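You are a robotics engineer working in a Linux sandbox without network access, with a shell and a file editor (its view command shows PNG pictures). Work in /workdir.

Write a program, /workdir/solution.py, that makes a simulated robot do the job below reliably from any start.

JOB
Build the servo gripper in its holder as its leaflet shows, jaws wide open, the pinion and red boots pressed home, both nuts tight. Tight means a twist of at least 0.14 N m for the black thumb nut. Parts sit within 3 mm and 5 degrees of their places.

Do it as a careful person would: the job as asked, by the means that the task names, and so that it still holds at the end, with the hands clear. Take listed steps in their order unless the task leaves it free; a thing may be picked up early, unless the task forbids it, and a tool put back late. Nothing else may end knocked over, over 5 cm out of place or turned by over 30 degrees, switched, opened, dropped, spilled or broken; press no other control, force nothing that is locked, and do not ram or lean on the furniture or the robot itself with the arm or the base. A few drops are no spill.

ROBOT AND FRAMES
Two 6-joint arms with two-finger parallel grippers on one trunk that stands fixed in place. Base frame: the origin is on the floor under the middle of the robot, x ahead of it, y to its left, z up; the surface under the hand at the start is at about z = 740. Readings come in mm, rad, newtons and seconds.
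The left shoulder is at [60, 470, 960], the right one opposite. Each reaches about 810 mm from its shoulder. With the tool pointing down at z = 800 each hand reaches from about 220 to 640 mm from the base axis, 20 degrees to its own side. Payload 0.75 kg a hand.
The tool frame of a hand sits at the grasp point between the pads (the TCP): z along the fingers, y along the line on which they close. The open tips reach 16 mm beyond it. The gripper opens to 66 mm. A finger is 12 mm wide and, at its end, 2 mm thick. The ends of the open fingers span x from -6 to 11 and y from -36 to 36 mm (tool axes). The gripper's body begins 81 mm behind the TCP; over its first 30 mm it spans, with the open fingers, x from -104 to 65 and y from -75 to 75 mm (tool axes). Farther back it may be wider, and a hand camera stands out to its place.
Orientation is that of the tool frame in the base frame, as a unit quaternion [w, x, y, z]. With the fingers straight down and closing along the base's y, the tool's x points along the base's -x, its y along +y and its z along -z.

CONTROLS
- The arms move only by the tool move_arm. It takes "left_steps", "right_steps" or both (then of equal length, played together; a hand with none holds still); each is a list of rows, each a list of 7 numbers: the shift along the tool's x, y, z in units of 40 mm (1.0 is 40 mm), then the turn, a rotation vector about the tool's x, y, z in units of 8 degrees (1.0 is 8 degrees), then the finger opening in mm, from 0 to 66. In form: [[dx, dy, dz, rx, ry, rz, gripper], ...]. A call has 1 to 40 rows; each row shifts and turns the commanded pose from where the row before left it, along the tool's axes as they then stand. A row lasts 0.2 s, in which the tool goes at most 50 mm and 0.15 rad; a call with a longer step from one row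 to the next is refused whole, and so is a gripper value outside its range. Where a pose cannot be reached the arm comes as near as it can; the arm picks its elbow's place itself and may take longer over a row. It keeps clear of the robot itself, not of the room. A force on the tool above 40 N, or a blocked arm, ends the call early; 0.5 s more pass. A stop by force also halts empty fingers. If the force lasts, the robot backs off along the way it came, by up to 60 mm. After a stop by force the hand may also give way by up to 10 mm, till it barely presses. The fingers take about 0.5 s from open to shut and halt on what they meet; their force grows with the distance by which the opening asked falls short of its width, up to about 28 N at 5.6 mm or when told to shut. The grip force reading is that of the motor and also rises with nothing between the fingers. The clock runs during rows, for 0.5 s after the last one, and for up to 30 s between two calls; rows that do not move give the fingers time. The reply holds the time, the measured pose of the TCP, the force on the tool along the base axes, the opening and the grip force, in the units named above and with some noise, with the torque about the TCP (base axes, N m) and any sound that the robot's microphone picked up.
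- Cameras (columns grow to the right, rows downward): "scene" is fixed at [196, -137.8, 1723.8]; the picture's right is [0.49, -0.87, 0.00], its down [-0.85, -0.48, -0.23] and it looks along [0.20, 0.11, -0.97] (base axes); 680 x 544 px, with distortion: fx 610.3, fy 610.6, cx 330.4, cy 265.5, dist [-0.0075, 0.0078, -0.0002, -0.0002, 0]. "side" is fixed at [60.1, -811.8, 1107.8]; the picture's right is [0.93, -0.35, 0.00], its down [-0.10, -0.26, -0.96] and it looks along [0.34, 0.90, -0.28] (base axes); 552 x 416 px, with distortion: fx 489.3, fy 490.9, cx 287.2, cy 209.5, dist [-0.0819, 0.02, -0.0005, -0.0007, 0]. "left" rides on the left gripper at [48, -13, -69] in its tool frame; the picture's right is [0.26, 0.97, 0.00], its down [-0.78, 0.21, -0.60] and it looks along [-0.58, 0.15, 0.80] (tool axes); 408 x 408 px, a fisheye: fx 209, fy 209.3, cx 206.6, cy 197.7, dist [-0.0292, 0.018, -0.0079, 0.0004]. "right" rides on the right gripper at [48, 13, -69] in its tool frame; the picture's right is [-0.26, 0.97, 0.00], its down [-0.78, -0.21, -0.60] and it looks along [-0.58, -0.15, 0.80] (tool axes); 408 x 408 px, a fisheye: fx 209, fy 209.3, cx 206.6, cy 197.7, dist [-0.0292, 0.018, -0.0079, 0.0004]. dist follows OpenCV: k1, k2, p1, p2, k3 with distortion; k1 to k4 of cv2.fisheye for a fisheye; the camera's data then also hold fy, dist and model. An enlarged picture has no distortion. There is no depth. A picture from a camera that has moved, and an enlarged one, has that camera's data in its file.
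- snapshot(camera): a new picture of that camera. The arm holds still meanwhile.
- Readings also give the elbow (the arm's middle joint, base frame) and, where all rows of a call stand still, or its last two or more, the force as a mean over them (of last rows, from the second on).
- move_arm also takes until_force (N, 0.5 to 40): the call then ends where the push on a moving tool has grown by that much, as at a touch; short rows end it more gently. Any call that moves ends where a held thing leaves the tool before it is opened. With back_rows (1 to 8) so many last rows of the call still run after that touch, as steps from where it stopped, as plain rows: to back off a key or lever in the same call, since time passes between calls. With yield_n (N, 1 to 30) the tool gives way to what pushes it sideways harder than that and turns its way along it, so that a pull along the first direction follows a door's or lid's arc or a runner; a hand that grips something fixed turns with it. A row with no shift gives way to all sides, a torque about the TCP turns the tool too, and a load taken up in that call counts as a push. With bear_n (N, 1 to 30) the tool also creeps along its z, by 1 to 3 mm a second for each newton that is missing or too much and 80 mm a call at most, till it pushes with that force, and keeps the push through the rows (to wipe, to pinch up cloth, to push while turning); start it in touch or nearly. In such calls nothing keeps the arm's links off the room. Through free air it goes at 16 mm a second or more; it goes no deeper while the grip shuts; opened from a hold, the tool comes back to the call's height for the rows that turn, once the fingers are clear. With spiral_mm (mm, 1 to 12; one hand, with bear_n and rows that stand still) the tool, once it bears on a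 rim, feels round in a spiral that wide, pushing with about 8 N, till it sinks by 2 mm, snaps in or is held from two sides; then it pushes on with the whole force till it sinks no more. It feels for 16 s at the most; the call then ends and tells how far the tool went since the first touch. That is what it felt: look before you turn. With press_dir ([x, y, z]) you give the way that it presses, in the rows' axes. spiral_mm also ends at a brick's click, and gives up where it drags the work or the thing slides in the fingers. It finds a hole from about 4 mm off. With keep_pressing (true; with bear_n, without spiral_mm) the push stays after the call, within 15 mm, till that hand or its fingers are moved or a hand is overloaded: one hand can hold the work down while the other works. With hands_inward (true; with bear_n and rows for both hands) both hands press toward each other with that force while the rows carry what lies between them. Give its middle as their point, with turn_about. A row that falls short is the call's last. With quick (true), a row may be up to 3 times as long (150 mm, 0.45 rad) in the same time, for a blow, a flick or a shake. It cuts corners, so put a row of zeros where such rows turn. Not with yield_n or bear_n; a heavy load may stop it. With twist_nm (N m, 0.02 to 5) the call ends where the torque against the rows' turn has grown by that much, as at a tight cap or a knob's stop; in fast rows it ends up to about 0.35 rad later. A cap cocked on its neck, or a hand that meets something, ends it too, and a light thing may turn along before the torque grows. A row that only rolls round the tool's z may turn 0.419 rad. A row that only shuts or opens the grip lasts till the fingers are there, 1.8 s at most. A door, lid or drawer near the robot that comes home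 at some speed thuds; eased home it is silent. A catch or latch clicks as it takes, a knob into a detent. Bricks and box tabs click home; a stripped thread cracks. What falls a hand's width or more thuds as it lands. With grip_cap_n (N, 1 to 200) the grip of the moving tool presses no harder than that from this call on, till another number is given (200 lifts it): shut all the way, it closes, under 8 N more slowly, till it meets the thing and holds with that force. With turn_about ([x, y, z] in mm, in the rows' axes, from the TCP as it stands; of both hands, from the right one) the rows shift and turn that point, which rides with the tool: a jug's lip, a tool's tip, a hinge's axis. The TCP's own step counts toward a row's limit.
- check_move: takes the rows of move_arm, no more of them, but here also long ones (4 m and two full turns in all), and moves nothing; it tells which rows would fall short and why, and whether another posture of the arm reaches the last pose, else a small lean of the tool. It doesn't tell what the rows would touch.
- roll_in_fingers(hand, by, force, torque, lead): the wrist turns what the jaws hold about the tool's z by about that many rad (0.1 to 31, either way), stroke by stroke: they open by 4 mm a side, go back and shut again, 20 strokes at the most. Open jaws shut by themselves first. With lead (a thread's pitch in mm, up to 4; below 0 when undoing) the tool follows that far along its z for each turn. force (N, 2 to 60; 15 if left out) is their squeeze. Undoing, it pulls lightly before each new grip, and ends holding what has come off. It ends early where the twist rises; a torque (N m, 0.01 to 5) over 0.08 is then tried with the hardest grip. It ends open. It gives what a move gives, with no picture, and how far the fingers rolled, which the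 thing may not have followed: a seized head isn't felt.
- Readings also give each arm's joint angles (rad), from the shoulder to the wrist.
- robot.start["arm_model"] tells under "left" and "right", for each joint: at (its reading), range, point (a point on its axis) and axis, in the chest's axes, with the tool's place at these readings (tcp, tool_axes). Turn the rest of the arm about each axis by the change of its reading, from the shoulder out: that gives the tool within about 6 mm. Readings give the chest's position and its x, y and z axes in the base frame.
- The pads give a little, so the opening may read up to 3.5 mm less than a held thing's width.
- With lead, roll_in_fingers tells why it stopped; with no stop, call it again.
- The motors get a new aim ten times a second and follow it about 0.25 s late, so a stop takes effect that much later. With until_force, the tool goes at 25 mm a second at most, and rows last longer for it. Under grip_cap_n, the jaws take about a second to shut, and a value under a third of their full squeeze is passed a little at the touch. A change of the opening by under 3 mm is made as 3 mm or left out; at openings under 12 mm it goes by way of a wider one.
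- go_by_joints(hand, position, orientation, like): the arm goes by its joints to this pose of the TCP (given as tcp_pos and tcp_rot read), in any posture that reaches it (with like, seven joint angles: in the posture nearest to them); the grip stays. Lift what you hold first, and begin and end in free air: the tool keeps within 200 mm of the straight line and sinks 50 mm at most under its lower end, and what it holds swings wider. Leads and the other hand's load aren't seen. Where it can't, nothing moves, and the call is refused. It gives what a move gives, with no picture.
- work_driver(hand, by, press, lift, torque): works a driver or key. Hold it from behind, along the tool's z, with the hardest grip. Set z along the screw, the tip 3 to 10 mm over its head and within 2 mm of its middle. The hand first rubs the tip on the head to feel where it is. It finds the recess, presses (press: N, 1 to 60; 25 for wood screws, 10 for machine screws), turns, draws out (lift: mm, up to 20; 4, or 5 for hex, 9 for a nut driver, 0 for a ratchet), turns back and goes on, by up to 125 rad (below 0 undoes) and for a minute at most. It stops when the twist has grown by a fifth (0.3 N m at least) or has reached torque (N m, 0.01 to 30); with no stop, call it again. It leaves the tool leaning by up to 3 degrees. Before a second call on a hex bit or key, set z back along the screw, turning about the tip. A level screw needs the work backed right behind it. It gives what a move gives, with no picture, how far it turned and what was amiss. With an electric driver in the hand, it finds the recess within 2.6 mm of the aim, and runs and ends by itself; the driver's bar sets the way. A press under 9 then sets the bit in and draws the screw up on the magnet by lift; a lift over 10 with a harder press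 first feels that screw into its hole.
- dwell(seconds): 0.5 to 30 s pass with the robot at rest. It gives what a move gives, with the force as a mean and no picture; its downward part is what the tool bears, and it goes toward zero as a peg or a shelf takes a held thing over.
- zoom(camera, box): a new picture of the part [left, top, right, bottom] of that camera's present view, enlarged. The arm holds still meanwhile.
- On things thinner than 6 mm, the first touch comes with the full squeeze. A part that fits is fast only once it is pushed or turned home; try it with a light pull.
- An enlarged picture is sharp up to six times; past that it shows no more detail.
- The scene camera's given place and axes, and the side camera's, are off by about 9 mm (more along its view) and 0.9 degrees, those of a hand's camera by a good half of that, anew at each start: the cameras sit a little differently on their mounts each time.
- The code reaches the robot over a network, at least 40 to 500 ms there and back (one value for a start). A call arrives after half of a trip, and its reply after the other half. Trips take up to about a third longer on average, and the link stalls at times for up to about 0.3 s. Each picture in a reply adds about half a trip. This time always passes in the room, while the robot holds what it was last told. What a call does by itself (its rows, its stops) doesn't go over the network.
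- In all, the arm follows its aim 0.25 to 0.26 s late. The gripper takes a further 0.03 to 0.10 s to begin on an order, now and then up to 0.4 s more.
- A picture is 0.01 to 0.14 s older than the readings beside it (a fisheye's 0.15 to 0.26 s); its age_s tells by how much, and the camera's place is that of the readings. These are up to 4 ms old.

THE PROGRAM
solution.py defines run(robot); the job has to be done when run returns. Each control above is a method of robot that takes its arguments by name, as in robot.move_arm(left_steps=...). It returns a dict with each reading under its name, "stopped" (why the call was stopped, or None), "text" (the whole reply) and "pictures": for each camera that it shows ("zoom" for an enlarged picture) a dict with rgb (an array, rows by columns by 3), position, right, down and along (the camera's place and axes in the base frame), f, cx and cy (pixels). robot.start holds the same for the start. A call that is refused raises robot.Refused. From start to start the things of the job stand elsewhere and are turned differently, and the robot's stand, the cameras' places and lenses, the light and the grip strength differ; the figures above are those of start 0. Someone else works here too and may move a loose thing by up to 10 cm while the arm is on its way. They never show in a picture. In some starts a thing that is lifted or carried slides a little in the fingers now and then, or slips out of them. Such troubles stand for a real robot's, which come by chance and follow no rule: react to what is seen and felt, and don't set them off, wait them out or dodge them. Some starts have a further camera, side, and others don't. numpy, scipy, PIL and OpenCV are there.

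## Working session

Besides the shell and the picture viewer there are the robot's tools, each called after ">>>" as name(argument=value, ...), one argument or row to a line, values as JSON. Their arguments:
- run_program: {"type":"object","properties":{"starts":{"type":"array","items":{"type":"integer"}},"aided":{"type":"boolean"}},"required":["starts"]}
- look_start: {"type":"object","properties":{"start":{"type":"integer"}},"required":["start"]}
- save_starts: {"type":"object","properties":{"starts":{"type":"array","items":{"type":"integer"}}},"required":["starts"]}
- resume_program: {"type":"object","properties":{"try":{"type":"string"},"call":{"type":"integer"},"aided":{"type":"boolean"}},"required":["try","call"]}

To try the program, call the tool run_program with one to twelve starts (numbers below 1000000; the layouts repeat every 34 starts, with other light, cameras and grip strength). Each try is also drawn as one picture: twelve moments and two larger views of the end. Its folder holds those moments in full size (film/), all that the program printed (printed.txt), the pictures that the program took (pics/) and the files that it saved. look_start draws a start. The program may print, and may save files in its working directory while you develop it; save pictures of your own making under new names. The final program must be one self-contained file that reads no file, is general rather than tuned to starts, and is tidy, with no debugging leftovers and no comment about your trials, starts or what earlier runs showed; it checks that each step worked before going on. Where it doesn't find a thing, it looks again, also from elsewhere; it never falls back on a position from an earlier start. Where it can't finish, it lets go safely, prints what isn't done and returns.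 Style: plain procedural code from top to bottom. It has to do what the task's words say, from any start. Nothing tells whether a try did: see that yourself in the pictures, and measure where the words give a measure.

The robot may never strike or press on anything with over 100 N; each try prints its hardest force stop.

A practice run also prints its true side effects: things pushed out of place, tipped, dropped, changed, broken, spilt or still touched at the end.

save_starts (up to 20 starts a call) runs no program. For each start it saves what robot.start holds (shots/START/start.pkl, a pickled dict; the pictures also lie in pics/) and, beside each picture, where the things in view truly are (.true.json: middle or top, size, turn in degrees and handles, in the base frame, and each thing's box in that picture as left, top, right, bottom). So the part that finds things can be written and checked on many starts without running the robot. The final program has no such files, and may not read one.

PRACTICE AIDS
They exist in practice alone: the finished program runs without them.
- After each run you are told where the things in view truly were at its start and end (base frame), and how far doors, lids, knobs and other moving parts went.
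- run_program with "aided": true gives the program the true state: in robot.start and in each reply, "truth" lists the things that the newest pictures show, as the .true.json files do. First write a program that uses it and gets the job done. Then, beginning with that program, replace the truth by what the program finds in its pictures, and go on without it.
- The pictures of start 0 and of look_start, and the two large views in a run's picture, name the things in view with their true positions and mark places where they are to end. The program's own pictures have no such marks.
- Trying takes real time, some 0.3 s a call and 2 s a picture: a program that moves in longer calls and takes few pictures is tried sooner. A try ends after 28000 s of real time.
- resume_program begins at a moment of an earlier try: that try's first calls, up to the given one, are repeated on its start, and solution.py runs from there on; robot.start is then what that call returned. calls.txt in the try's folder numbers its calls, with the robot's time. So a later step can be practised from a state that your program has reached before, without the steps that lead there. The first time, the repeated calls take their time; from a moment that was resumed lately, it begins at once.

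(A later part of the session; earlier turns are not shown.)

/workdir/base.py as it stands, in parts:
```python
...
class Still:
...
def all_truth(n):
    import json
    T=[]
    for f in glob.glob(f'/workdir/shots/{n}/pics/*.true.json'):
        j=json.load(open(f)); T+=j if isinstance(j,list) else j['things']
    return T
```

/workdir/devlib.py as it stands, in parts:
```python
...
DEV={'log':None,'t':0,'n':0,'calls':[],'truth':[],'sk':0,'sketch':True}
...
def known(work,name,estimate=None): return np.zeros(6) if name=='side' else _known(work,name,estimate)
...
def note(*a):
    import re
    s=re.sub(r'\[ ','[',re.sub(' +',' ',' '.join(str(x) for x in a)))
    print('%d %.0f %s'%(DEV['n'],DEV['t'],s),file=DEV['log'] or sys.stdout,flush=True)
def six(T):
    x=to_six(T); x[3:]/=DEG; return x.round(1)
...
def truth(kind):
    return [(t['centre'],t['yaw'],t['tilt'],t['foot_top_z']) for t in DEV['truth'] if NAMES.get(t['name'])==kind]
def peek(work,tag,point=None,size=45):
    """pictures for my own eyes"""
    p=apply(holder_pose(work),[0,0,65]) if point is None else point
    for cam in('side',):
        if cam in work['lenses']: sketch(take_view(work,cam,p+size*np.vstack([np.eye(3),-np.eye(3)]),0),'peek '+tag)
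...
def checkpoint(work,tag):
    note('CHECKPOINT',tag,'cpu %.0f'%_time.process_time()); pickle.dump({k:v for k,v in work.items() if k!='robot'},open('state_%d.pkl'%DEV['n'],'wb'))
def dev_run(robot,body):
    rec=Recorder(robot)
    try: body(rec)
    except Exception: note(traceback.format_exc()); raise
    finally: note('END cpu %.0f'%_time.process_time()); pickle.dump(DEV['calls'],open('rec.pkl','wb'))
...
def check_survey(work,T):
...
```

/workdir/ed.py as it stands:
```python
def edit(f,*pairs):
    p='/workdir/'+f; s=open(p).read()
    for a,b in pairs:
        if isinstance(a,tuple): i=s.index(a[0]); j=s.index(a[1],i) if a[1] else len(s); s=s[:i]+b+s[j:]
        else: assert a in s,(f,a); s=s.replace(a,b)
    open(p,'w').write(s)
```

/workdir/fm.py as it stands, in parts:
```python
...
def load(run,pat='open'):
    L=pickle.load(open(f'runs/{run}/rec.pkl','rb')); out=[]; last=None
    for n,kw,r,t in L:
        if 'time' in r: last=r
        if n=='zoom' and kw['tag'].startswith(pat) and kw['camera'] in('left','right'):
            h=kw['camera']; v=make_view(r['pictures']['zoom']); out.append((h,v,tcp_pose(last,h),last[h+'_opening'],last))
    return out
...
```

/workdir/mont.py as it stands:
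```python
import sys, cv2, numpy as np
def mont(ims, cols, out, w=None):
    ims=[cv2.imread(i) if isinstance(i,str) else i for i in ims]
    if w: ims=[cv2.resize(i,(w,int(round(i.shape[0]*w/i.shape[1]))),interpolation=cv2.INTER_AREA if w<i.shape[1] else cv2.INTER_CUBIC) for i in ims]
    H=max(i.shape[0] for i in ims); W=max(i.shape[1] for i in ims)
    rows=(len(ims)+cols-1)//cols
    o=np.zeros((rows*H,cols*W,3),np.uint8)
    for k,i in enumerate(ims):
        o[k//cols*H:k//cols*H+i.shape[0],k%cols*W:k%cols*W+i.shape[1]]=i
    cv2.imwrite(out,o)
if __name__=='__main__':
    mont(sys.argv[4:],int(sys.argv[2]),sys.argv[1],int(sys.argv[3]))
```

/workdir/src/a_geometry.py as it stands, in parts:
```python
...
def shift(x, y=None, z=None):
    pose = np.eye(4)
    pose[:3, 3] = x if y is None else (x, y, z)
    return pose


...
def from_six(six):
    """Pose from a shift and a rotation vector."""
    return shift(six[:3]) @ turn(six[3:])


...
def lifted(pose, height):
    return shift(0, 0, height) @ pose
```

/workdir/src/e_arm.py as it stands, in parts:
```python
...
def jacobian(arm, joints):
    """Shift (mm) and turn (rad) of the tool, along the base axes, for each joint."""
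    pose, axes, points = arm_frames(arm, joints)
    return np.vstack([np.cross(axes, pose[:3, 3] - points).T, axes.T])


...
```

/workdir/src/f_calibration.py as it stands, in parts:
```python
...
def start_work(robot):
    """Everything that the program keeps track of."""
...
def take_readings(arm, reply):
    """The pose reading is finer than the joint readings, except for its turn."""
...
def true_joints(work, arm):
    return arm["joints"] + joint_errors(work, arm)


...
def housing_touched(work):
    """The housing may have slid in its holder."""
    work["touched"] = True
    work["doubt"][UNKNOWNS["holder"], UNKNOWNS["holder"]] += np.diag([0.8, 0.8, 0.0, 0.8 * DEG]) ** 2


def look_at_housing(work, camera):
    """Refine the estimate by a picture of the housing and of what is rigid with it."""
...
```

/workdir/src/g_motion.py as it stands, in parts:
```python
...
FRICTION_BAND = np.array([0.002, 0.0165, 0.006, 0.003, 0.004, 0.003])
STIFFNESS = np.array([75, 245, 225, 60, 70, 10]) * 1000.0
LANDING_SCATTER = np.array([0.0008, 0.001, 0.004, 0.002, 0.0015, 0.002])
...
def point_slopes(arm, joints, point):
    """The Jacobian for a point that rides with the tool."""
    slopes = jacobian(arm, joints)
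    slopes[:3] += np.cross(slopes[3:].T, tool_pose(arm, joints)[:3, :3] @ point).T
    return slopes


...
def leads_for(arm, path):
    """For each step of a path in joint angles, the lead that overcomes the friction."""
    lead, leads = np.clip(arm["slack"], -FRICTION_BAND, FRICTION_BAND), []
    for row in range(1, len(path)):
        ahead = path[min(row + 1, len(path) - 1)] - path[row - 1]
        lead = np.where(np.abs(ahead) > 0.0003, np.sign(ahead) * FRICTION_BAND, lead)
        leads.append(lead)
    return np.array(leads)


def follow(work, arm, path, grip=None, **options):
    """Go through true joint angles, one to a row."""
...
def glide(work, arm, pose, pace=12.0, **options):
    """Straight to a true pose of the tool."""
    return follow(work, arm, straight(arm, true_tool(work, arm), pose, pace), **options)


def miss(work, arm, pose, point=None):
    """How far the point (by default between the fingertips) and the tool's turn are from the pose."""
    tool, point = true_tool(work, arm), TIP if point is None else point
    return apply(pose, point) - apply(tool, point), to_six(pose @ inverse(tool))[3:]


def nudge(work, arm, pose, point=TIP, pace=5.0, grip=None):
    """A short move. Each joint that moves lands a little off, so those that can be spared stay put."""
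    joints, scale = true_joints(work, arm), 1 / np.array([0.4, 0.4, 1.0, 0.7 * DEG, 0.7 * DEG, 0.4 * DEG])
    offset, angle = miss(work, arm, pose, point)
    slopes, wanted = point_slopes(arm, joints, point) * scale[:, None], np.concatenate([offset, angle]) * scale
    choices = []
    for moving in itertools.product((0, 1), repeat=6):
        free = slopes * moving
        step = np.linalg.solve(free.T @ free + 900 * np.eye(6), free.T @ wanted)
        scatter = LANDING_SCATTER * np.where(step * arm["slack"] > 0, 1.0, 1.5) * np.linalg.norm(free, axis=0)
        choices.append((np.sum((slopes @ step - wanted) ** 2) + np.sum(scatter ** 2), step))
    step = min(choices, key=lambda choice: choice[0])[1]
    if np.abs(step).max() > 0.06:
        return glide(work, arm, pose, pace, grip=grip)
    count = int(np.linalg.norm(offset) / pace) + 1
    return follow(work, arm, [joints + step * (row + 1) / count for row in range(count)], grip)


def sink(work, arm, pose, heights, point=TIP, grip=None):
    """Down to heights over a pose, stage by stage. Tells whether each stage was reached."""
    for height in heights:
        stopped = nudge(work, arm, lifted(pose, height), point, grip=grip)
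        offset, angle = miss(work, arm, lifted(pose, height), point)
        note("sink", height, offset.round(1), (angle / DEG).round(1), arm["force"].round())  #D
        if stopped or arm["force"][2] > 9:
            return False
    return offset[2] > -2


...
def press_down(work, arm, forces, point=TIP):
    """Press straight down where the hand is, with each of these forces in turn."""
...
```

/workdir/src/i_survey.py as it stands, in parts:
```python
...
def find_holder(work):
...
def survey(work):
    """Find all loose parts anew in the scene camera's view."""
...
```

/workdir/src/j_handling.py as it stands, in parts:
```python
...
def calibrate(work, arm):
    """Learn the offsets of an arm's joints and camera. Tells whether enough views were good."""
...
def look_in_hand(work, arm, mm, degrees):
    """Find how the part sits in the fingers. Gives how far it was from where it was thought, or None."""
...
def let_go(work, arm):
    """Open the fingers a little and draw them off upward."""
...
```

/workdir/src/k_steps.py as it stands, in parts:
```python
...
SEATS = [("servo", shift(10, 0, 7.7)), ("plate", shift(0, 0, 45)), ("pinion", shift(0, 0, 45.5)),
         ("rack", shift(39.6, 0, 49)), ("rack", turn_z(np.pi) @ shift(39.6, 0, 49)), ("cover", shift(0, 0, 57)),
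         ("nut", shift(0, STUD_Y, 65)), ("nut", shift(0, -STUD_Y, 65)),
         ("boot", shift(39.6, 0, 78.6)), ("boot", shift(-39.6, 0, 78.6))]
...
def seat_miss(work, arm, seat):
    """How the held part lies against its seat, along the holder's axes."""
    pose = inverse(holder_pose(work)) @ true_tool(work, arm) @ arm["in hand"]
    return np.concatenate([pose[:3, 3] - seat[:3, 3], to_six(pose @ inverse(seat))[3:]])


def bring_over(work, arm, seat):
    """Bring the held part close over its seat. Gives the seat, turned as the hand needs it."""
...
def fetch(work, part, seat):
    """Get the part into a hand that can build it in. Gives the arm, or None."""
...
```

```bash
cd /workdir && cat src/j_handling.py src/k_steps.py devlib.py base.py solution.py lg.sh ed.py fake.py
```

```text
# ---------------------------------------------------------------------------
# Looking at parts, taking them, and setting them down
# ---------------------------------------------------------------------------

LOOK_HEIGHT = 45.0

# Views of the holder that show up an arm's offsets: lean, swing and roll of the tool in degrees, and distance.
CALIBRATION_VIEWS = [(10, 0, 0, 125), (20, 35, 60, 105), (40, 20, 140, 115), (15, -20, 20, 90),
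                     (25, -35, -65, 110), (35, -10, -140, 90)]


def viewing_pose(work, arm, target, lean, swing, roll, distance):
    """A pose in free air with the target ahead of the fingers; it leans as much more as the reach needs."""
    heading = np.arctan2(*(target - arm["shoulder"])[1::-1])
    for more in range(0, 60, 5):
        pose = tool_along(heading + swing * DEG * (1 - more / 80), (lean + more) * DEG) @ turn_z(roll * DEG)
        pose = shift(target) @ pose @ shift(15, 0, -distance)
        pose = lifted(pose, max(0.0, travel_height(work) + 12 - lowest_point(arm, pose)))
        if posture_cost(arm, pose) < 3:
            return pose
    return None


def calibrate(work, arm):
    """Learn the offsets of an arm's joints and camera. Tells whether enough views were good."""
    make_room(work, arm)
    surprises, fingers = [], False
    for angles in CALIBRATION_VIEWS:
        pose = viewing_pose(work, arm, apply(holder_pose(work), [0, 0, 35]), *angles)
        if pose is None:
            continue
        travel(work, arm, pose, WIDE_OPEN)
        note("cal miss", miss(work, arm, pose)[0].round(1), (arm["slack"] * 1000).round())  #D
        fingers = fingers or look_at_fingers(work, arm)
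        fit = look_at_housing(work, arm["hand"])
        surprises += [fit["surprise"]] if fit["good"] else []
    note("calibrated", arm["hand"], len(surprises), known(work, arm["hand"] + " base"), known(work, "holder"), known(work, arm["hand"] + " joints") / DEG, six(from_six(known(work, arm["hand"]))))  #D
    arm["calibrated"] = fingers and len(surprises) >= 4
    if arm["calibrated"]:
        arm["looseness"] = np.clip(arm["looseness"] * np.sqrt(np.mean(surprises[1:]) / 3), 0.7, 5)
    note("looseness", arm["looseness"])  #D
    return arm["calibrated"]


def middle_of(part):
    return apply(part["pose"], centre_of(part["kind"]))


def look_at_part(work, camera, part, mm, degrees):
    """Find a loose part about where it is thought to lie. Gives how far it was from there, or None."""
    shape = SHAPES[part["kind"]]
    part["pose"] = resting(work, part["kind"], part["pose"])
    view = take_view(work, camera, apply(part["pose"], shape["corners"]), 4 + 2 * mm)
    middle = shift(middle_of(part))
    screens = hand_screens(work, view) + placed(inverse(true_camera(work, view)), obstacles(work, but=part))
    fit = refine(work, view, [(shape, inverse(middle) @ part["pose"])],
                 lambda estimate: inverse(true_camera(work, view, estimate)) @ middle,
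                 spread([mm, mm, 0.8], [0.3, 0.3, degrees]), screens, least=0.35)
    if not fit["good"]:
        return None
    eye = true_camera(work, view)
    moved = on_level(view, eye, project(view, fit["seen"][:3, 3]), middle[2, 3]) - middle[:3, 3]
    angle = yaw_of(eye @ fit["seen"])
    note("part", part["kind"], moved.round(1), "%.1f" % (angle / DEG), "z %.1f" % ((eye @ fit["seen"])[2, 3] - middle[2, 3]))  #D
    part["pose"] = shift(moved) @ about(middle, turn_z(angle)) @ part["pose"]
    return np.linalg.norm(moved) + abs(angle) * 20


def look_in_hand(work, arm, mm, degrees):
    """Find how the part sits in the fingers. Gives how far it was from where it was thought, or None."""
    shape = SHAPES[arm["holds"]["kind"]]
    view = take_view(work, arm["hand"], apply(true_tool(work, arm) @ arm["in hand"], shape["corners"]), 3 + 2 * mm)
    tool, screens = inverse(true_mount(work, arm)), hand_screens(work, view, load=False)
    pivot = tool @ shift(TIP)
    starts = [about(pivot, turn_y(k * degrees * DEG)) for k in (0, -1, 1)]
    fit = locate(view, [(shape, tool @ arm["in hand"])], pivot,
                 spread([mm, 0.8, mm], [1.0, degrees, 1.0]), screens, starts, 2.5 * mm)
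    note("in hand", "found %.2f n %d" % (fit["found"], fit["count"]), six(from_six(fit["six"])))  #D
    sketch(view, "in hand", [(shape, fit["motion"] @ tool @ arm["in hand"])], screens)  #D
    if fit["found"] < 0.3 or fit["count"] < 20:
        return None
    arm["in hand"] = about(shift(TIP), from_six(fit["six"])) @ arm["in hand"]
    return np.linalg.norm(fit["six"] * [1, 1, 1, 20, 20, 20])


def grasp_pose(work, arm, part, grasp):
    """Where the tool has to be for the grasp, or None if it does not work there."""
    cost, pose = best_hold(work, arm, part["kind"], part["pose"], grasp, obstacles(work, but=part), APPROACH_GAP)
    if cost == np.inf:
        return None
    part["pose"] = pose
    return pose @ grasp["pose"]


def pick_up(work, arm, part, grasp):
    """Take a loose part and lift it off the table. Tells whether the hand holds it."""
    make_room(work, arm)
    pose = grasp_pose(work, arm, part, grasp)
    travel(work, arm, lifted(pose, LOOK_HEIGHT), WIDE_OPEN)
    off = look_at_part(work, arm["hand"], part, 5, 8)
    if off is not None and off > 2:
        off = look_at_part(work, arm["hand"], part, 1.5, 3)
    pose = None if off is None else grasp_pose(work, arm, part, grasp)
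    if pose is None:
        return False
    opening = min(grasp["width"] + 2 * APPROACH_GAP, WIDE_OPEN)
    glide(work, arm, lifted(pose, 24), 6.0, grip=opening)
    if not sink(work, arm, pose, (14, 5, 0)):
        return False
    look_at_part(work, arm["hand"], part, 1.5, 3)
    width = set_grip(work, arm, 0, 2)
    note("gripped", width, grasp["width"], truth(part["kind"]))  #D
    if not -4.5 < width - grasp["width"] < 1.5:
        set_grip(work, arm, opening)
        return False
    slip = to_six(inverse(true_tool(work, arm) @ shift(TIP)) @ part["pose"] @ grasp["pose"] @ shift(TIP))
    note("slip", six(from_six(slip)))  #D
    arm.update(holds=part, width=width, grasp=grasp)
    part["state"] = "held"
    arm["in hand"] = about(shift(TIP), from_six(slip * [1, 0, 1, 0, 1, 0])) @ inverse(grasp["pose"])
    glide(work, arm, lifted(true_tool(work, arm), 25), 6.0)
    return look_in_hand(work, arm, 1.0, 1.5) is not None


def carrying_to(arm, pose):
    """Where the tool has to be for the held part to have this pose."""
    return pose @ inverse(arm["in hand"])


def let_go(work, arm):
    """Open the fingers a little and draw them off upward."""
    ease_off(work, arm)
    start = true_tool(work, arm)
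    set_grip(work, arm, min(arm["width"] + 2 * RELEASE_GAP + 2.5, WIDE_OPEN))
    note("opened", miss(work, arm, start)[0].round(1), arm["force"].round())  #D
    arm["holds"] = None
    nudge(work, arm, lifted(start, 8))
    note("drawn off", miss(work, arm, lifted(start, 8))[0].round(1), arm["force"].round())  #D
    glide(work, arm, within_reach(arm, lifted(start, 40)), 8.0)


def set_down(work, arm, spot):
    """Stand the held part on the table."""
    part = arm["holds"]
    spot = turned_to_suit(work, arm, spot)
    travel(work, arm, lifted(carrying_to(arm, spot), 25))
    look_in_hand(work, arm, 2.5, 4)
    sink(work, arm, carrying_to(arm, spot), (12, 4, -2.5))
    let_go(work, arm)
    part.update(state="loose", pose=spot)


def turned_to_suit(work, arm, pose):
    """The pose for the held part, turned as its symmetry allows and as the grasp was planned for."""
    return best_hold(work, arm, arm["holds"]["kind"], pose, arm["grasp"], obstacles(work), RELEASE_GAP, lenient=True)[1]


# ---------------------------------------------------------------------------
# Building in
# ---------------------------------------------------------------------------

SEATS = [("servo", shift(10, 0, 7.7)), ("plate", shift(0, 0, 45)), ("pinion", shift(0, 0, 45.5)),
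         ("rack", shift(39.6, 0, 49)), ("rack", turn_z(np.pi) @ shift(39.6, 0, 49)), ("cover", shift(0, 0, 57)),
         ("nut", shift(0, STUD_Y, 65)), ("nut", shift(0, -STUD_Y, 65)),
         ("boot", shift(39.6, 0, 78.6)), ("boot", shift(-39.6, 0, 78.6))]


def over_seat(work, arm, seat, height):
    return carrying_to(arm, lifted(holder_pose(work) @ seat, height))


def seat_miss(work, arm, seat):
    """How the held part lies against its seat, along the holder's axes."""
    pose = inverse(holder_pose(work)) @ true_tool(work, arm) @ arm["in hand"]
    return np.concatenate([pose[:3, 3] - seat[:3, 3], to_six(pose @ inverse(seat))[3:]])


def bring_over(work, arm, seat):
    """Bring the held part close over its seat. Gives the seat, turned as the hand needs it."""
    kind = arm["holds"]["kind"]
    seat = inverse(holder_pose(work)) @ turned_to_suit(work, arm, holder_pose(work) @ seat)
    travel(work, arm, over_seat(work, arm, seat, ENTRY[kind] + 22))
    look_in_hand(work, arm, 2.5, 4)
    look_at_housing(work, arm["hand"])
    sink(work, arm, over_seat(work, arm, seat, ENTRY[kind]), (11,), arm["in hand"][:3, 3])
    look_in_hand(work, arm, 0.6, 1)
    look_at_housing(work, arm["hand"])
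    return seat


def lower_in(work, arm, seat):
    kind, point = arm["holds"]["kind"], arm["in hand"][:3, 3]
    for _ in range(3):
        sink(work, arm, over_seat(work, arm, seat, ENTRY[kind]), (6, 2), point)
        off = seat_miss(work, arm, seat)
        if np.hypot(*off[:2]) < 0.7 and abs(off[5]) < 0.6 * DEG:
            break
        nudge(work, arm, over_seat(work, arm, seat, ENTRY[kind] + 11), point)
    peek(work, "over")  #D
    housing_touched(work)
    if not sink(work, arm, over_seat(work, arm, seat, 0), np.arange(ENTRY[kind] - 4, -3, -6), point):
        peek(work, "blocked")  #D
        tool = true_tool(work, arm)
        set_grip(work, arm, 0, 3, bear_n=5, spiral_mm=3, press_dir=list(tool[:3, :3].T @ -UP))
        note("spiralled", six(from_six(seat_miss(work, arm, seat))), arm["force"])  #D
    sink(work, arm, over_seat(work, arm, seat, 0), (-3,), point)
    note("lowered", six(from_six(seat_miss(work, arm, seat))), arm["force"])  #D
    return seat_miss(work, arm, seat)[2] < 1.5


def fetch(work, part, seat):
    """Get the part into a hand that can build it in. Gives the arm, or None."""
    for _ in range(5):
        choice = plan(work, part, holder_pose(work) @ seat)
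        if choice is None:
            return None
        arm, grasp, spot = choice
        if not arm["calibrated"]:
            calibrate(work, arm)
        elif pick_up(work, arm, part, grasp):
            if spot is None:
                return arm
            set_down(work, arm, spot)
    return None
# development helpers, exec'd into the program's namespace
import pickle,os,json,sys,traceback,time as _time
DEV={'log':None,'t':0,'n':0,'calls':[],'truth':[],'sk':0,'sketch':True}
UNKNOWNS['side']=slice(52,52)
_known=known
def known(work,name,estimate=None): return np.zeros(6) if name=='side' else _known(work,name,estimate)
np.set_printoptions(suppress=True,linewidth=200,precision=2)
NAMES={'gripper housing':'holder','guide plate':'plate','gripper cover':'cover','gripper servo':'servo','rack jaw':'rack','pinion':'pinion','black thumb nut':'nut','finger boot':'boot'}
def note(*a):
    import re
    s=re.sub(r'\[ ','[',re.sub(' +',' ',' '.join(str(x) for x in a)))
    print('%d %.0f %s'%(DEV['n'],DEV['t'],s),file=DEV['log'] or sys.stdout,flush=True)
def six(T):
    x=to_six(T); x[3:]/=DEG; return x.round(1)
def describe(g):
    T=g['pose']; return 'at %s z %s x %s'%(apply(T,TIP).round(),T[:3,2].round(2),T[:3,0].round(2))
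def true_pose(n,ce,yaw):
    T=shift(ce[0],ce[1],740)@turn_z(yaw*DEG)
    if n=='rack': T=T@shift(25.5,-6.4,0)
    if n=='boot': T=T@shift(0,0,9.4)@turn_y(-np.pi/2)@shift(0,0,-12)
    return T
def draw(view,bodies,screens=(),scale=1,col=(255,255,0),im=None):
    if im is None: im=cv2.resize((255*(view['rgb'][...,::-1]/255)**.7).astype(np.uint8),None,fx=scale,fy=scale,interpolation=cv2.INTER_CUBIC)
    e=seen_edges(view,bodies,screens,most=1000) if bodies else []
    if len(e):
        px,n=edge_pixels(view,e)
        for u in px: cv2.circle(im,tuple(int(x) for x in np.round(((u+.5)*scale-.5)*16)),9,col,-1,cv2.LINE_AA,4)
    return im
def sketch(view,tag,bodies=(),screens=()):
    if not DEV['sketch']: return
    os.makedirs('dbg',exist_ok=True); im=draw(view,bodies,screens,1.25); DEV['sk']+=1
    cv2.putText(im,'%d %s'%(DEV['n'],tag),(3,14),0,.5,(255,255,255),1); cv2.imwrite('dbg/%04d_%03d_%s.jpg'%(DEV['n'],DEV['sk']%1000,tag.replace(' ','_')),im)
def truth(kind):
    return [(t['centre'],t['yaw'],t['tilt'],t['foot_top_z']) for t in DEV['truth'] if NAMES.get(t['name'])==kind]
def peek(work,tag,point=None,size=45):
    """pictures for my own eyes"""
    p=apply(holder_pose(work),[0,0,65]) if point is None else point
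    for cam in('side',):
        if cam in work['lenses']: sketch(take_view(work,cam,p+size*np.vstack([np.eye(3),-np.eye(3)]),0),'peek '+tag)
class Recorder:
    def __init__(s,robot): s.r=robot; s.start=robot.start; s.Refused=robot.Refused; DEV['truth']=robot.start.get('truth',[]); DEV['log']=open('log.txt','w'); DEV['calls'].append(('start',{},s.slim(robot.start)))
    def slim(s,r): return dict(r,pictures={k:{a:b for a,b in p.items() if a!='rgb'} for k,p in (r.get('pictures') or {}).items()})
    def __getattr__(s,name):
        def call(**kw):
            r=getattr(s.r,name)(**kw); DEV['n']+=1; DEV['t']=r.get('time',DEV['t']); DEV['truth']=r.get('truth',DEV['truth'])
            DEV['calls'].append((name,kw,s.slim(r))); DEV['last']=r
            extra=[l for l in r['text'].split('\n') if not l.startswith(('left_','right_','chest','time','left joints','right joints'))] if 'time' in r else []
            if extra: note('TEXT',' / '.join(extra)[:260])
            return r
        return call
def checkpoint(work,tag):
    note('CHECKPOINT',tag,'cpu %.0f'%_time.process_time()); pickle.dump({k:v for k,v in work.items() if k!='robot'},open('state_%d.pkl'%DEV['n'],'wb'))
def dev_run(robot,body):
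    rec=Recorder(robot)
    try: body(rec)
    except Exception: note(traceback.format_exc()); raise
    finally: note('END cpu %.0f'%_time.process_time()); pickle.dump(DEV['calls'],open('rec.pkl','wb'))
def survey_truth(work,T):
    t=[t for t in T if t['name']=='gripper housing'][0]
    work['estimate'][:4]=[*t['centre'][:2],740,t['yaw']*DEG]; work['doubt'][:4,:4]=np.diag([16,16,4,.0005])
    seen=set()
    for t in T:
        k=NAMES.get(t['name']); key=(k,tuple(t['centre']))
        if k and k!='holder' and key not in seen: seen.add(key); work['parts'].append(dict(kind=k,state='loose',pose=true_pose(k,t['centre'],t['yaw'])))
    hx,hy=work['estimate'][:2]
    a=np.array([[hx+168,y,740] for y in(hy-260,hy+260)]+[[hx+256,y,z] for y in(hy-260,hy+260) for z in(740,1010)])
    work['fixtures']=[(make_shape([{'corners':a,'edges':segment(a[0],a[1])}]),np.eye(4))]

def check_survey(work,T):
    for p in work['parts']:
        if p['state']!='loose': continue
        if p['pose'] is None: note('SURVEY',p['kind'],'MISSING'); continue
        c=[true_pose(p['kind'],t['centre'],t['yaw']) for t in T if NAMES.get(t['name'])==p['kind']]
        if not c: continue
        m=centre_of(p['kind']); t=min(c,key=lambda t:np.linalg.norm(apply(t,m)-apply(p['pose'],m)))
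        note('SURVEY',p['kind'],(apply(p['pose'],m)-apply(t,m)).round(1),round(wrap(yaw_of(p['pose']@inverse(t)),2*np.pi/(1 if p['kind']=='boot' else SYMMETRY[p['kind']]))/DEG,1))
import os
os.environ.setdefault('OMP_NUM_THREADS','1'); os.environ.setdefault('OPENBLAS_NUM_THREADS','1')
import pickle,sys,glob,re
import numpy as np
for f in sorted(glob.glob('/workdir/src/*.py'))+['/workdir/devlib.py']: exec(compile(open(f).read(),f,'exec'))
from mont import mont
DEV['sketch']=False
class Still:
    def __init__(s,n): s.start=pickle.load(open(f'/workdir/shots/{n}/start.pkl','rb'))
def all_truth(n):
    import json
    T=[]
    for f in glob.glob(f'/workdir/shots/{n}/pics/*.true.json'):
        j=json.load(open(f)); T+=j if isinstance(j,list) else j['things']
    return T
import sys; sys.path.insert(0,'/workdir')
from base import *
import base
def run(robot): dev_run(robot,body)
def body(robot):
    DEV['sketch']=True
    work=start_work(robot)
    work['parts']=[dict(kind=k,state='loose',pose=None) for k,_ in SEATS]
    T=list(robot.start['truth'])
    note('HOLDER',find_holder(work),known(work,'holder'),truth('holder'))
    T+=DEV['truth']
    for a in work['arms'].values(): calibrate(work,a)
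    survey(work); check_survey(work,T+DEV['truth'])
    checkpoint(work,'surveyed')
    arm=work['arms']['right']
    for p in work['parts']:
        if p['pose'] is None: continue
        for lean,dist in((10,90),(35,50)):
            pose=viewing_pose(work,arm,middle_of(p),lean,0,0,dist)
            if pose is None: continue
            travel(work,arm,pose,WIDE_OPEN); look_at_part(work,'right',p,3,3)
    note(known(work,'right base'),known(work,'right joints')/DEG)
for d in runs/$1_*; do echo "== $d"; grep -v 'cal miss\|  try\| try\|candid\|fixt\|TEXT\|CHECK' $d/log.txt | cut -c1-200 | awk '/refine/{printf "%s/%s ",$6,$10; next}/SURVEY|part /{$1="";$2="";$3="";printf "%s;",$0;next}{print}' | tr -s ' '; done
def edit(f,*pairs):
    p='/workdir/'+f; s=open(p).read()
    for a,b in pairs:
        if isinstance(a,tuple): i=s.index(a[0]); j=s.index(a[1],i) if a[1] else len(s); s=s[:i]+b+s[j:]
        else: assert a in s,(f,a); s=s.replace(a,b)
    open(p,'w').write(s)
# dry run against a kinematic stand-in, to catch slips of the pen before a real try
from base import *
import base,sys
class Fake:
    class Refused(Exception): pass
    def __init__(s,n):
        s.start=Still(n).start; s.T=all_truth(n); s.start['truth']=s.T; w=start_work(s); s.arms=w['arms']; s.t=0; s.lens=w['lenses']
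        s.q={h:a['joints'].copy() for h,a in s.arms.items()}; s.cmd={h:tool_pose(a,a['joints']) for h,a in s.arms.items()}; s.g={h:66. for h in HANDS}
    def reply(s):
        r=dict(time=s.t,stopped=None,text='time',truth=s.T,pictures={})
        for h,a in s.arms.items():
            T=tool_pose(a,s.q[h]); v=to_six(T)[3:]; an=np.linalg.norm(v)
            r.update({h+'_tcp_pos':T[:3,3],h+'_tcp_rot':[np.cos(an/2),*(unit(v)*np.sin(an/2))],h+'_joint angles':np.insert(s.q[h],2,0),h+'_opening':s.g[h],h+'_wrist_force':[0,0,0],h+'_torque':[0,0,0],h+'_grasp_force':0})
        return r
    def move_arm(s,**kw):
        for h,a in s.arms.items():
            for row in kw.get(h+'_steps',[]):
                st=np.array(row[:6])*[40,40,40,8*DEG,8*DEG,8*DEG]
                assert np.linalg.norm(st[:3])<=50 and (np.linalg.norm(st[3:])<=.15 or np.linalg.norm(st[3:5])<1e-6),st
                s.cmd[h]=s.cmd[h]@from_six(st); q=joints_for(a,s.cmd[h]); s.t+=.2
                if q is None: print('UNREACHABLE'); continue
                q=s.q[h]+wrap(q-s.q[h]); 
                if np.any(q<a['limits'][:,0]) or np.any(q>a['limits'][:,1]): print('LIMIT',q)
                d=q-s.q[h]; s.q[h]=s.q[h]+np.sign(d)*np.maximum(abs(d)-FRICTION_BAND,0)
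                s.g[h]=max(row[6],getattr(s,'width',0))
        s.t+=.7; return s.reply()
    def snapshot(s,**kw): return s.reply()
    dwell=snapshot
    def zoom(s,camera,box):
        T=tool_pose(s.arms[camera],s.q[camera])@s.arms[camera]['mount'] if camera in HANDS else s.lens[camera]['pose']
        assert box[2]>box[0] and box[3]>box[1]
        return dict(text='',pictures={'zoom':dict(rgb=np.zeros((408,408,3),np.uint8),position=T[:3,3],right=T[:3,0],down=T[:3,1],along=T[:3,2],f=200,cx=204,cy=204)})
if __name__=='__main__':
    import solution
    F=Fake(int(sys.argv[1]))
    base.locate=lambda *a,**k: dict(motion=np.eye(4),six=np.zeros(6),found=1,count=100,information=np.eye(6))
    base.sketch=lambda *a,**k: None
    base.find_holder=lambda w: survey_truth(dict(w,parts=[]),F.T) or True
    def sv(w):
        W=dict(w,parts=[]); survey_truth(W,F.T); w['fixtures']=W['fixtures']; w['mat room']=np.full((300,420),50.)
        for p in w['parts']:
            q=[q for q in W['parts'] if q['kind']==p['kind']][0]; W['parts']=[x for x in W['parts'] if x is not q]
            if p['state']=='loose' and p['pose'] is None: p['pose']=q['pose']
    base.survey=sv; solution.survey=sv; solution.find_holder=base.find_holder
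    op=base.pick_up
    def pk(work,arm,part,grasp): F.width=grasp['width']-1; return op(work,arm,part,grasp)
    base.pick_up=pk
    os.makedirs('/tmp/fake',exist_ok=True); os.chdir('/tmp/fake'); solution.run(F)
```

View /workdir/start0/pics/000_scene.png

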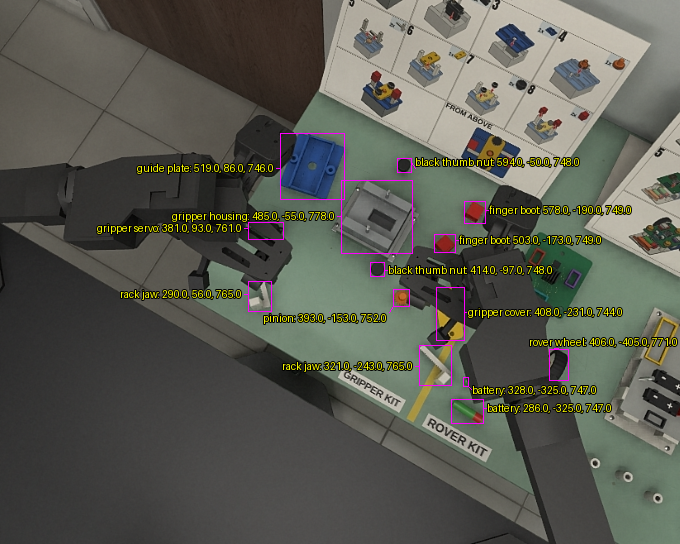

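```bash
cd /workdir && ls runs | tail -8; ls runs/017_start3; grep CHECK runs/017_start*/log.txt; sed -n 1,6p runs/017_start3/calls.txt | cut -c1-200; python3 - <<'E'
import pickle
c=pickle.load(open('runs/017_start3/rec.pkl','rb'))
print(len(c)); print([x[0] for x in c[:8]])
E
grep -c . runs/017_start3/calls.txt; cat runs/013_start2/solution.py; python3 - <<'E'
import pickle,glob,json
import sys; sys.path.insert(0,'/workdir')
from base import *
for n in range(20):
    T=all_truth(n); h=[t for t in T if t['name']=='gripper housing'][0]
    print(n,h['centre'][:2],'side' in Still(n).start['pictures'],end=' | ')
E
```

```text
015_start17
015_start3
015_start9
016_start0
016_start14
017_start0
017_start14
017_start3
calls.txt
dbg
film
film.png
log.txt
pics
printed.txt
rec.pkl
solution.py
state_52.pkl
runs/017_start0/log.txt:49 79 CHECKPOINT surveyed cpu 16
runs/017_start14/log.txt:52 69 CHECKPOINT surveyed cpu 18
runs/017_start3/log.txt:52 70 CHECKPOINT surveyed cpu 17
1 2.5 s move_arm
2 5.9 s move_arm
3 6.0 s zoom
4 7.3 s zoom
5 8.2 s zoom
6 12.9 s move_arm
81
['start', 'move_arm', 'move_arm', 'zoom', 'zoom', 'zoom', 'move_arm', 'zoom']
80
import sys; sys.path.insert(0,'/workdir')
from base import *
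def run(robot): dev_run(robot,body)
def body(robot):
    DEV['sketch']=True
    work=start_work(robot)
    for a in work['arms'].values(): park(work,a)
    r=robot.snapshot(camera='scene')
    survey_truth(work,r['truth']+robot.start['truth'])
    for a in work['arms'].values(): calibrate(work,a)
    checkpoint(work,'calibrated')
    for kind,seat in SEATS[:3]:
        part=[p for p in work['parts'] if p['kind']==kind and p['state']=='loose'][0]
        arm=fetch(work,part,seat)
        if arm is None: return
        seat=bring_over(work,arm,seat)
        checkpoint(work,'over '+kind)
        ok=lower_in(work,arm,seat); peek(work,'lowered')
        if kind=='pinion':
            for f in (8,14,20,26,32):
                press_down(work,arm,[f],arm['in hand'][:3,3]); note('pressed',f,six(from_six(seat_miss(work, arm, seat))), arm["force"])
            look_in_hand(work,arm,2,3); peek(work,'pressed')
        let_go(work,arm); part.update(state='built',seat=seat); peek(work,'let go')
        look_at_housing(work,arm['hand'])
        robot.snapshot(camera='side'); note('truth',truth(kind),truth('holder'))
        checkpoint(work,'done '+kind)
        if not ok: return
0 [485.0, -55.0] True | Traceback (most recent call last):
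  File "<stdin>", line 5, in <module>
IndexError: list index out of range
```

```bash
cd /workdir && python3 - <<'E'
from ed import edit
edit('src/g_motion.py',
('''    lead, leads = np.clip(arm["slack"], -FRICTION_BAND, FRICTION_BAND), []
''','''    lead, leads = np.clip(arm["slack"], -RESTING_LEAD, RESTING_LEAD), []
'''),
('''STIFFNESS = np.array''','''RESTING_LEAD = FRICTION_BAND * [1, 0.7, 1, 1, 1, 1]
STIFFNESS = np.array'''),
(('def nudge(','def sink('),'''def sparing_step(arm, slopes, wanted):
    """The joint step for a small motion. Each joint that moves lands a little off, so those that can be spared stay put."""
    choices = []
    for moving in itertools.product((0, 1), repeat=6):
        free = slopes * moving
        step = np.linalg.solve(free.T @ free + 900 * np.eye(6), free.T @ wanted)
        scatter = LANDING_SCATTER * np.where(step * arm["slack"] > 0, 1.0, 1.5) * np.linalg.norm(free, axis=0)
        choices.append((np.sum((slopes @ step - wanted) ** 2) + np.sum(scatter ** 2), step))
    return min(choices, key=lambda choice: choice[0])[1]


def nudge(work, arm, pose, point=TIP, pace=5.0, grip=None):
    """A short move."""
    joints, scale = true_joints(work, arm), 1 / np.array([0.4, 0.4, 1.0, 0.7 * DEG, 0.7 * DEG, 0.4 * DEG])
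    offset, angle = miss(work, arm, pose, point)
    step = sparing_step(arm, point_slopes(arm, joints, point) * scale[:, None], np.concatenate([offset, angle]) * scale)
    if np.abs(step).max() > 0.06:
        return glide(work, arm, pose, pace, grip=grip)
    count = int(np.linalg.norm(offset) / pace) + 1
    return follow(work, arm, [joints + step * (row + 1) / count for row in range(count)], grip)


def take_aim(work, arm, pose, point, mm, radius):
    """Hover where a stroke of the shoulder alone leads to the pose, true to so many mm within the radius of the point."""
    scale = np.array([1 / mm, 1 / mm, 0, 0.25 / mm / DEG, 0.25 / mm / DEG, radius / mm])
    for attempt in range(12):
        joints = true_joints(work, arm)
        slopes, wanted = point_slopes(arm, joints, point), np.concatenate(miss(work, arm, pose, point))
        swing = slopes[:, 1] / slopes[2, 1]
        left_over = (wanted - swing * wanted[2]) * scale
        note(" aim", (wanted - swing * wanted[2])[:2].round(2), (wanted[3:] / DEG).round(1), "h %.1f" % -wanted[2], (efforts(arm) * 1000).round())  #D
        if np.linalg.norm(left_over) < 1.2 + 0.12 * attempt and 1 < -wanted[2] < 8:
            return
        step = sparing_step(arm, (slopes - np.outer(swing, slopes[2])) * scale[:, None], left_over)
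        height = slopes[2] @ step - wanted[2]
        if not 2 < height < 7:
            step[1] = (4 - height) / slopes[2, 1]
        follow(work, arm, [joints + step])


def efforts(arm):
    """How far each joint's command leads it, going by the force readings."""
    return -jacobian(arm, arm["joints"]).T @ np.concatenate([arm["force"], 1000 * arm["torque"]]) / STIFFNESS


def swing_by(work, arm, height, point):
    """Up or down by the shoulder alone, which keeps the tool on one arc."""
    joints, count = true_joints(work, arm), int(abs(height) / 3) + 1
    step = np.eye(6)[1] * height / point_slopes(arm, joints, point)[2, 1]
    return follow(work, arm, [joints + step * (row + 1) / count for row in range(count)])


'''))
edit('src/k_steps.py',
(('def lower_in','def fetch'),'''def peck(work, arm, seat, offset):
    """One try to get the held part started in its seat, so far off the seat's axis. Tells whether it went in."""
    kind, point = arm["holds"]["kind"], arm["in hand"][:3, 3]
    pose = over_seat(work, arm, shift(*offset, 0) @ seat, ENTRY[kind])
    take_aim(work, arm, pose, point, *FITS[kind])
    for depth in (3.0, 4.5, 6.0):
        swing_by(work, arm, miss(work, arm, pose, point)[0][2] - depth, point)
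        note("peck", offset, depth, six(from_six(seat_miss(work, arm, lifted(seat, ENTRY[kind])))), (efforts(arm) * 1000).round(), arm["force"].round())  #D
        if miss(work, arm, pose, point)[0][2] > 3:
            return True
    return False


def lower_in(work, arm, seat):
    kind, point = arm["holds"]["kind"], arm["in hand"][:3, 3]
    sink(work, arm, over_seat(work, arm, seat, ENTRY[kind]), (5,), point)
    for offset in [(0, 0), (0, 0), (0.7, 0), (-0.7, 0), (0, 0.7), (0, -0.7)]:
        entered = peck(work, arm, seat, offset)
        housing_touched(work)
        peek(work, "peck")  #D
        if entered:
            break
        swing_by(work, arm, 4, point)
        look_in_hand(work, arm, 0.6, 1.5)
        look_at_housing(work, arm["hand"])
    else:
        return False
    look_in_hand(work, arm, 0.6, 1.5)
    look_at_housing(work, arm["hand"])
    note("entered", six(from_six(seat_miss(work, arm, seat))))  #D
    sink(work, arm, over_seat(work, arm, seat, 0), np.arange(seat_miss(work, arm, seat)[2] - 5, -5, -5), point)
    note("lowered", six(from_six(seat_miss(work, arm, seat))), arm["force"])  #D
    return seat_miss(work, arm, seat)[2] < 1.5


'''),
('''def over_seat''','''# For each kind: how truly it has to be aimed in mm, and how far from its middle that still counts.
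FITS = {"servo": (0.3, 20), "plate": (0.25, 33), "pinion": (0.25, 12), "rack": (0.3, 35), "cover": (0.25, 33),
        "nut": (0.25, 0), "boot": (0.5, 10)}


def over_seat'''))
open('devlib.py','a').write('''
def resumed(robot,folder,n):
    work=pickle.load(open('/workdir/runs/%s/state_%d.pkl'%(folder,n),'rb')); work['robot']=robot; DEV['n']=n
    for a in work['arms'].values(): take_readings(a,robot.start)
    return work
def begin(robot):
    """fresh start, or the checkpoint whose readings match"""
    import glob
    DEV['sketch']=True
    if robot.start['time']>0.5:
        for f in sorted(glob.glob('/workdir/runs/*/state_*.pkl'),reverse=True):
            w=pickle.load(open(f,'rb'))
            if all(np.abs(np.delete(robot.start[h+'_joint angles'],2)-w['arms'][h]['joints']).max()<.004 for h in HANDS) and f.split('/')[-2].split('_')[1]==os.getcwd().split('_')[-1] and abs(w.get('time',robot.start['time'])-robot.start['time'])<3:
                note('RESUMED',f); return resumed(robot,f.split('/')[-2],int(f.split('_')[-1][:-4]))
        raise Exception('no checkpoint')
    work=start_work(robot)
    work['parts']=[dict(kind=k,state='loose',pose=None) for k,_ in SEATS]
    T=list(robot.start['truth'])
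    note('HOLDER',find_holder(work),known(work,'holder'),truth('holder'))
    T+=DEV['truth']
    for a in work['arms'].values(): calibrate(work,a)
    survey(work); check_survey(work,T+DEV['truth'])
    checkpoint(work,'surveyed')
    return work
''')
edit('devlib.py',("pickle.dump({k:v for k,v in work.items() if k!='robot'}","work['time']=DEV['t']; pickle.dump({k:v for k,v in work.items() if k!='robot'}"))
E
cat > solution.py <<'E'
import sys; sys.path.insert(0,'/workdir')
from base import *
import base
def run(robot): dev_run(robot,body)
def body(robot):
    work=base.begin(robot)
    done=sum(p['state']=='built' for p in work['parts'])
    for kind,seat in SEATS[done:3]:
        part=[p for p in work['parts'] if p['kind']==kind and p['state']!='built'][0]
        arm=fetch(work,part,seat)
        if arm is None: return
        seat=bring_over(work,arm,seat)
        ok=lower_in(work,arm,seat); peek(work,'lowered')
        if kind=='pinion':
            for f in (8,14,20,26,32):
                press_down(work,arm,[f],arm['in hand'][:3,3]); note('pressed',f,six(from_six(seat_miss(work, arm, seat))), arm["force"])
            look_in_hand(work,arm,2,3); peek(work,'pressed')
        if not ok: return
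        let_go(work,arm); part.update(state='built',seat=seat); peek(work,'let go')
        look_at_housing(work,arm['hand'])
        note('truth',truth(kind),truth('holder'))
        checkpoint(work,'done '+kind)
E
python3 fake.py 14; tail -5 /tmp/fake/log.txt
```

```text
164 213 drawn off [-0.1 -0.1 0.1] [0 0 0]
167 215 refine left found 1.00 n 100 surprise 0.0 [0. 0. 0. 0. 0. 0.]
167 215 truth [([593.0, -17.0, 752.0], -53.0, 0, [740.0, 765.0]), ([593.0, -17.0, 752.0], -53.0, 0, [740.0, 765.0]), ([593.0, -17.0, 752.0], -53.0, 0, [740.0, 765.0]), ([593.0, -17.0, 752.0], -53.0, 0, [740.0, 765.0])] [([485.0, 95.0, 778.0], -90.0, 0, [744.0, 813.0]), ([485.0, 95.0, 778.0], -90.0, 0, [744.0, 813.0]), ([485.0, 95.0, 778.0], -90.0, 0, [744.0, 813.0]), ([485.0, 95.0, 778.0], -90.0, 0, [744.0, 813.0])]
167 215 CHECKPOINT done pinion cpu 3
167 215 END cpu 3
```

>>> resume_program(
  try="017_start3",
  call=52,
  aided=true,
)

```text
start 3: the program ran to its end; ended at 116 s after 39 calls; force stops 0; side effects: none; picture: runs/018_start3/film.png
truly, at the start (base frame, mm): gripper servo middle [372.0, 76.0, 761.0], turned -143.0 degrees; guide plate middle [597.0, -35.0, 746.0], turned -62.0 degrees; gripper cover middle [371.0, 242.0, 744.0], turned 56.0 degrees; rack jaw middle [595.0, 208.0, 765.0], turned -149.0 degrees; rack jaw middle [428.0, -77.0, 765.0], turned -157.0 degrees; pinion middle [314.0, -39.0, 752.0], turned -87.0 degrees; finger boot middle [421.0, 164.0, 749.0], turned -95.0 degrees; black thumb nut middle [304.0, 151.0, 748.0], turned -122.0 degrees; finger boot middle [513.0, 234.0, 749.0], turned 177.0 degrees; black thumb nut middle [452.0, 77.0, 748.0], turned 27.0 degrees; battery middle [336.0, -175.0, 747.0], turned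 -93.0 degrees; battery middle [378.0, -175.0, 747.0], turned -86.0 degrees; yellow gear motor middle [455.0, -175.0, 751.0], turned -90.0 degrees; rover wheel middle [456.0, -255.0, 771.0], turned 0.0 degrees; bumper middle [353.0, -285.0, 749.0], turned -96.0 degrees; gripper housing middle [535.0, 95.0, 778.0], turned -90.0 degrees
truly, at the end (base frame, mm): gripper servo middle [535.0, 85.0, 769.0], turned -89.0 degrees; guide plate middle [597.0, -35.0, 746.0], turned -62.0 degrees; gripper cover middle [371.0, 242.0, 744.0], turned 56.0 degrees; rack jaw middle [595.0, 208.0, 765.0], turned -149.0 degrees; rack jaw middle [428.0, -77.0, 765.0], turned -157.0 degrees; pinion middle [314.0, -39.0, 752.0], turned -87.0 degrees; finger boot middle [421.0, 164.0, 749.0], turned -95.0 degrees; black thumb nut middle [304.0, 151.0, 748.0], turned -122.0 degrees; finger boot middle [513.0, 234.0, 749.0], turned 177.0 degrees; black thumb nut middle [452.0, 77.0, 748.0], turned 27.0 degrees; gripper housing middle [535.0, 95.0, 778.0], turned -90.0 degrees; leaflet middle [790.0, 33.0, 873.0], turned -92.0 degrees; yellow gear motor middle [455.0, -175.0, 751.0], turned -90.0 degrees; spacer sleeve middle [360.0, -470.0, 754.0], turned 90.0 degrees; spacer sleeve middle [366.0, -420.0, 754.0], turned 90.0 degrees; controller deck middle [596.0, -196.0, 750.0], turned -93.0 degrees
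```

```bash
cd /workdir; ls runs | tail -1; cut -c1-170 runs/018*/log.txt
```

```text
018_start3
0 0 RESUMED /workdir/runs/017_start3/state_52.pkl
52 0 plan servo seat 2.6 direct 3.0 best 3.0 left at [0. 0. 33.] z [0. 0.34 -0.94] x [-0. -0.94 -0.34] None
54 84 refine left found 0.67 n 330 surprise 2.1 [1.4 0.2 -1.2 -0.4 -0.2 -0.2]
54 84 part servo [0.5 0.8 0. ] -0.2 z -0.3
56 87 sink 14 [1.3 -1.6 2.3] [-0.4 -0.7 0.1] [-4. 5. 3.]
57 88 sink 5 [-0.7 -1.5 0.2] [-0.4 -0.4 0.1] [-1. 3. 3.]
58 89 sink 0 [-0.4 -0. 0.6] [0.1 -0.6 -0.2] [-1. 1. 2.]
59 89 refine left found 0.60 n 279 surprise 3.3 [0.5 -2.3 -0.3 -0.6 -0.3 0.1]
59 89 part servo [-0.3 -0.1 0. ] 0.1 z -0.3
60 90 gripped 39.0 40 [([373.0, 76.0, 761.0], -143.0, 0, [740.0, 783.0])]
60 90 slip [-0.7 -1.3 -1. -0.4 -0.2 0.3]
62 92 in hand found 0.59 n 235 [1. 0.3 0.2 -0.5 -0.1 0.2]
65 97 in hand found 0.63 n 236 [-0.2 0.1 0.1 -0.1 0.2 -0.1]
66 97 refine left found 0.46 n 476 surprise 1.3 [-0.6 -0.3 0.3 -0.2 0.2 -0. ]
67 99 sink 11 [0. -0.9 1.8] [-0.6 -0.8 -0.4] [-9. 9. 2.]
68 99 in hand found 0.58 n 237 [0.1 -0. 0. 0.1 0.5 0. ]
69 99 refine left found 0.49 n 464 surprise 1.8 [0.3 0.1 0.5 -0.1 0. 0. ]
70 100 sink 5 [0.2 -0.8 0.6] [-0.6 -1.3 -0.3] [1. 0. 2.]
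70 100  aim [1.18 -1.71] [-0.6 -1.3 -0.3] h 4.4 [6. 4. 2. 1. -2. -3.]
71 101  aim [-0.46 0.76] [-0.1 -0.9 -0.1] h 3.8 [-2. -1. -1. -2. -2. -1.]
72 102  aim [-0.39 0.66] [-0.2 -0.9 0.4] h 3.7 [-5. 0. 5. -0. 16. -1.]
73 103  aim [0.66 -0.45] [-0.5 -1.2 0.4] h 2.4 [-7. 6. 12. 0. 25. -2.]
74 104  aim [-0.19 0.03] [-0.3 -1. 0.3] h 3.1 [-8. 6. 9. -1. 17. -2.]
75 105 peck (0, 0) 3.0 [-0.9 -0.2 -2.1 -1.3 0.7 -0.3] [8. -7. -18. -2. -42. -1.] [-12. 11. 1.]
76 106 peck (0, 0) 4.5 [-0.8 0.3 -3.1 -1.2 0.6 -0.3] [-7. 12. 12. 1. 16. -2.] [4. -5. 4.]
78 106 in hand found 0.57 n 244 [0.2 -0.1 -0.3 0.7 0.6 0.3]
79 106 refine left found 0.56 n 457 surprise 1.5 [-0.2 -0.2 -0.4 -0.1 0.2 0. ]
79 106 entered [-0.3 -0.1 22.9 -1.7 -0.1 -0.9]
80 107 sink 17.945684783708202 [-0.2 0.3 -1.2] [-0.2 -1.2 0.1] [-5. 5. 3.]
81 108 sink 12.945684783708202 [0.3 -0.1 0.8] [-0.5 -1.3 0.1] [-8. 9. 2.]
82 109 sink 7.945684783708202 [0.4 0. 0.6] [-0.5 -1.4 0. ] [-7. 5. 2.]
83 110 sink 2.9456847837082023 [-0. 0.1 1.2] [-0.5 -1.4 -0.2] [-10. 10. 2.]
84 111 sink -2.0543152162917977 [-0. 0.1 -2.4] [-0.5 -1.4 -0.5] [-2. 2. 4.]
84 111 lowered [0.1 0. 0.3 -1.4 0.5 0.5] [-1.5 1.7 3.7]
87 113 opened [0.6 0.8 -0.5] [-2. 2. -2.]
88 114 drawn off [0.4 0.6 0.1] [10. -10. -5.]
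91 116 refine left found 0.64 n 566 surprise 2.5 [0.5 0. -0.1 0. -0. 0.3]
91 116 truth [([535.0, 85.0, 769.0], -89.0, 0, [748.0, 790.0])] [([535.0, 95.0, 778.0], -90.0, 0, [744.0, 813.0])]
91 116 CHECKPOINT done servo cpu 3
91 116 plan plate seat 1.0 direct inf best inf None None None
91 116 END cpu 3
```

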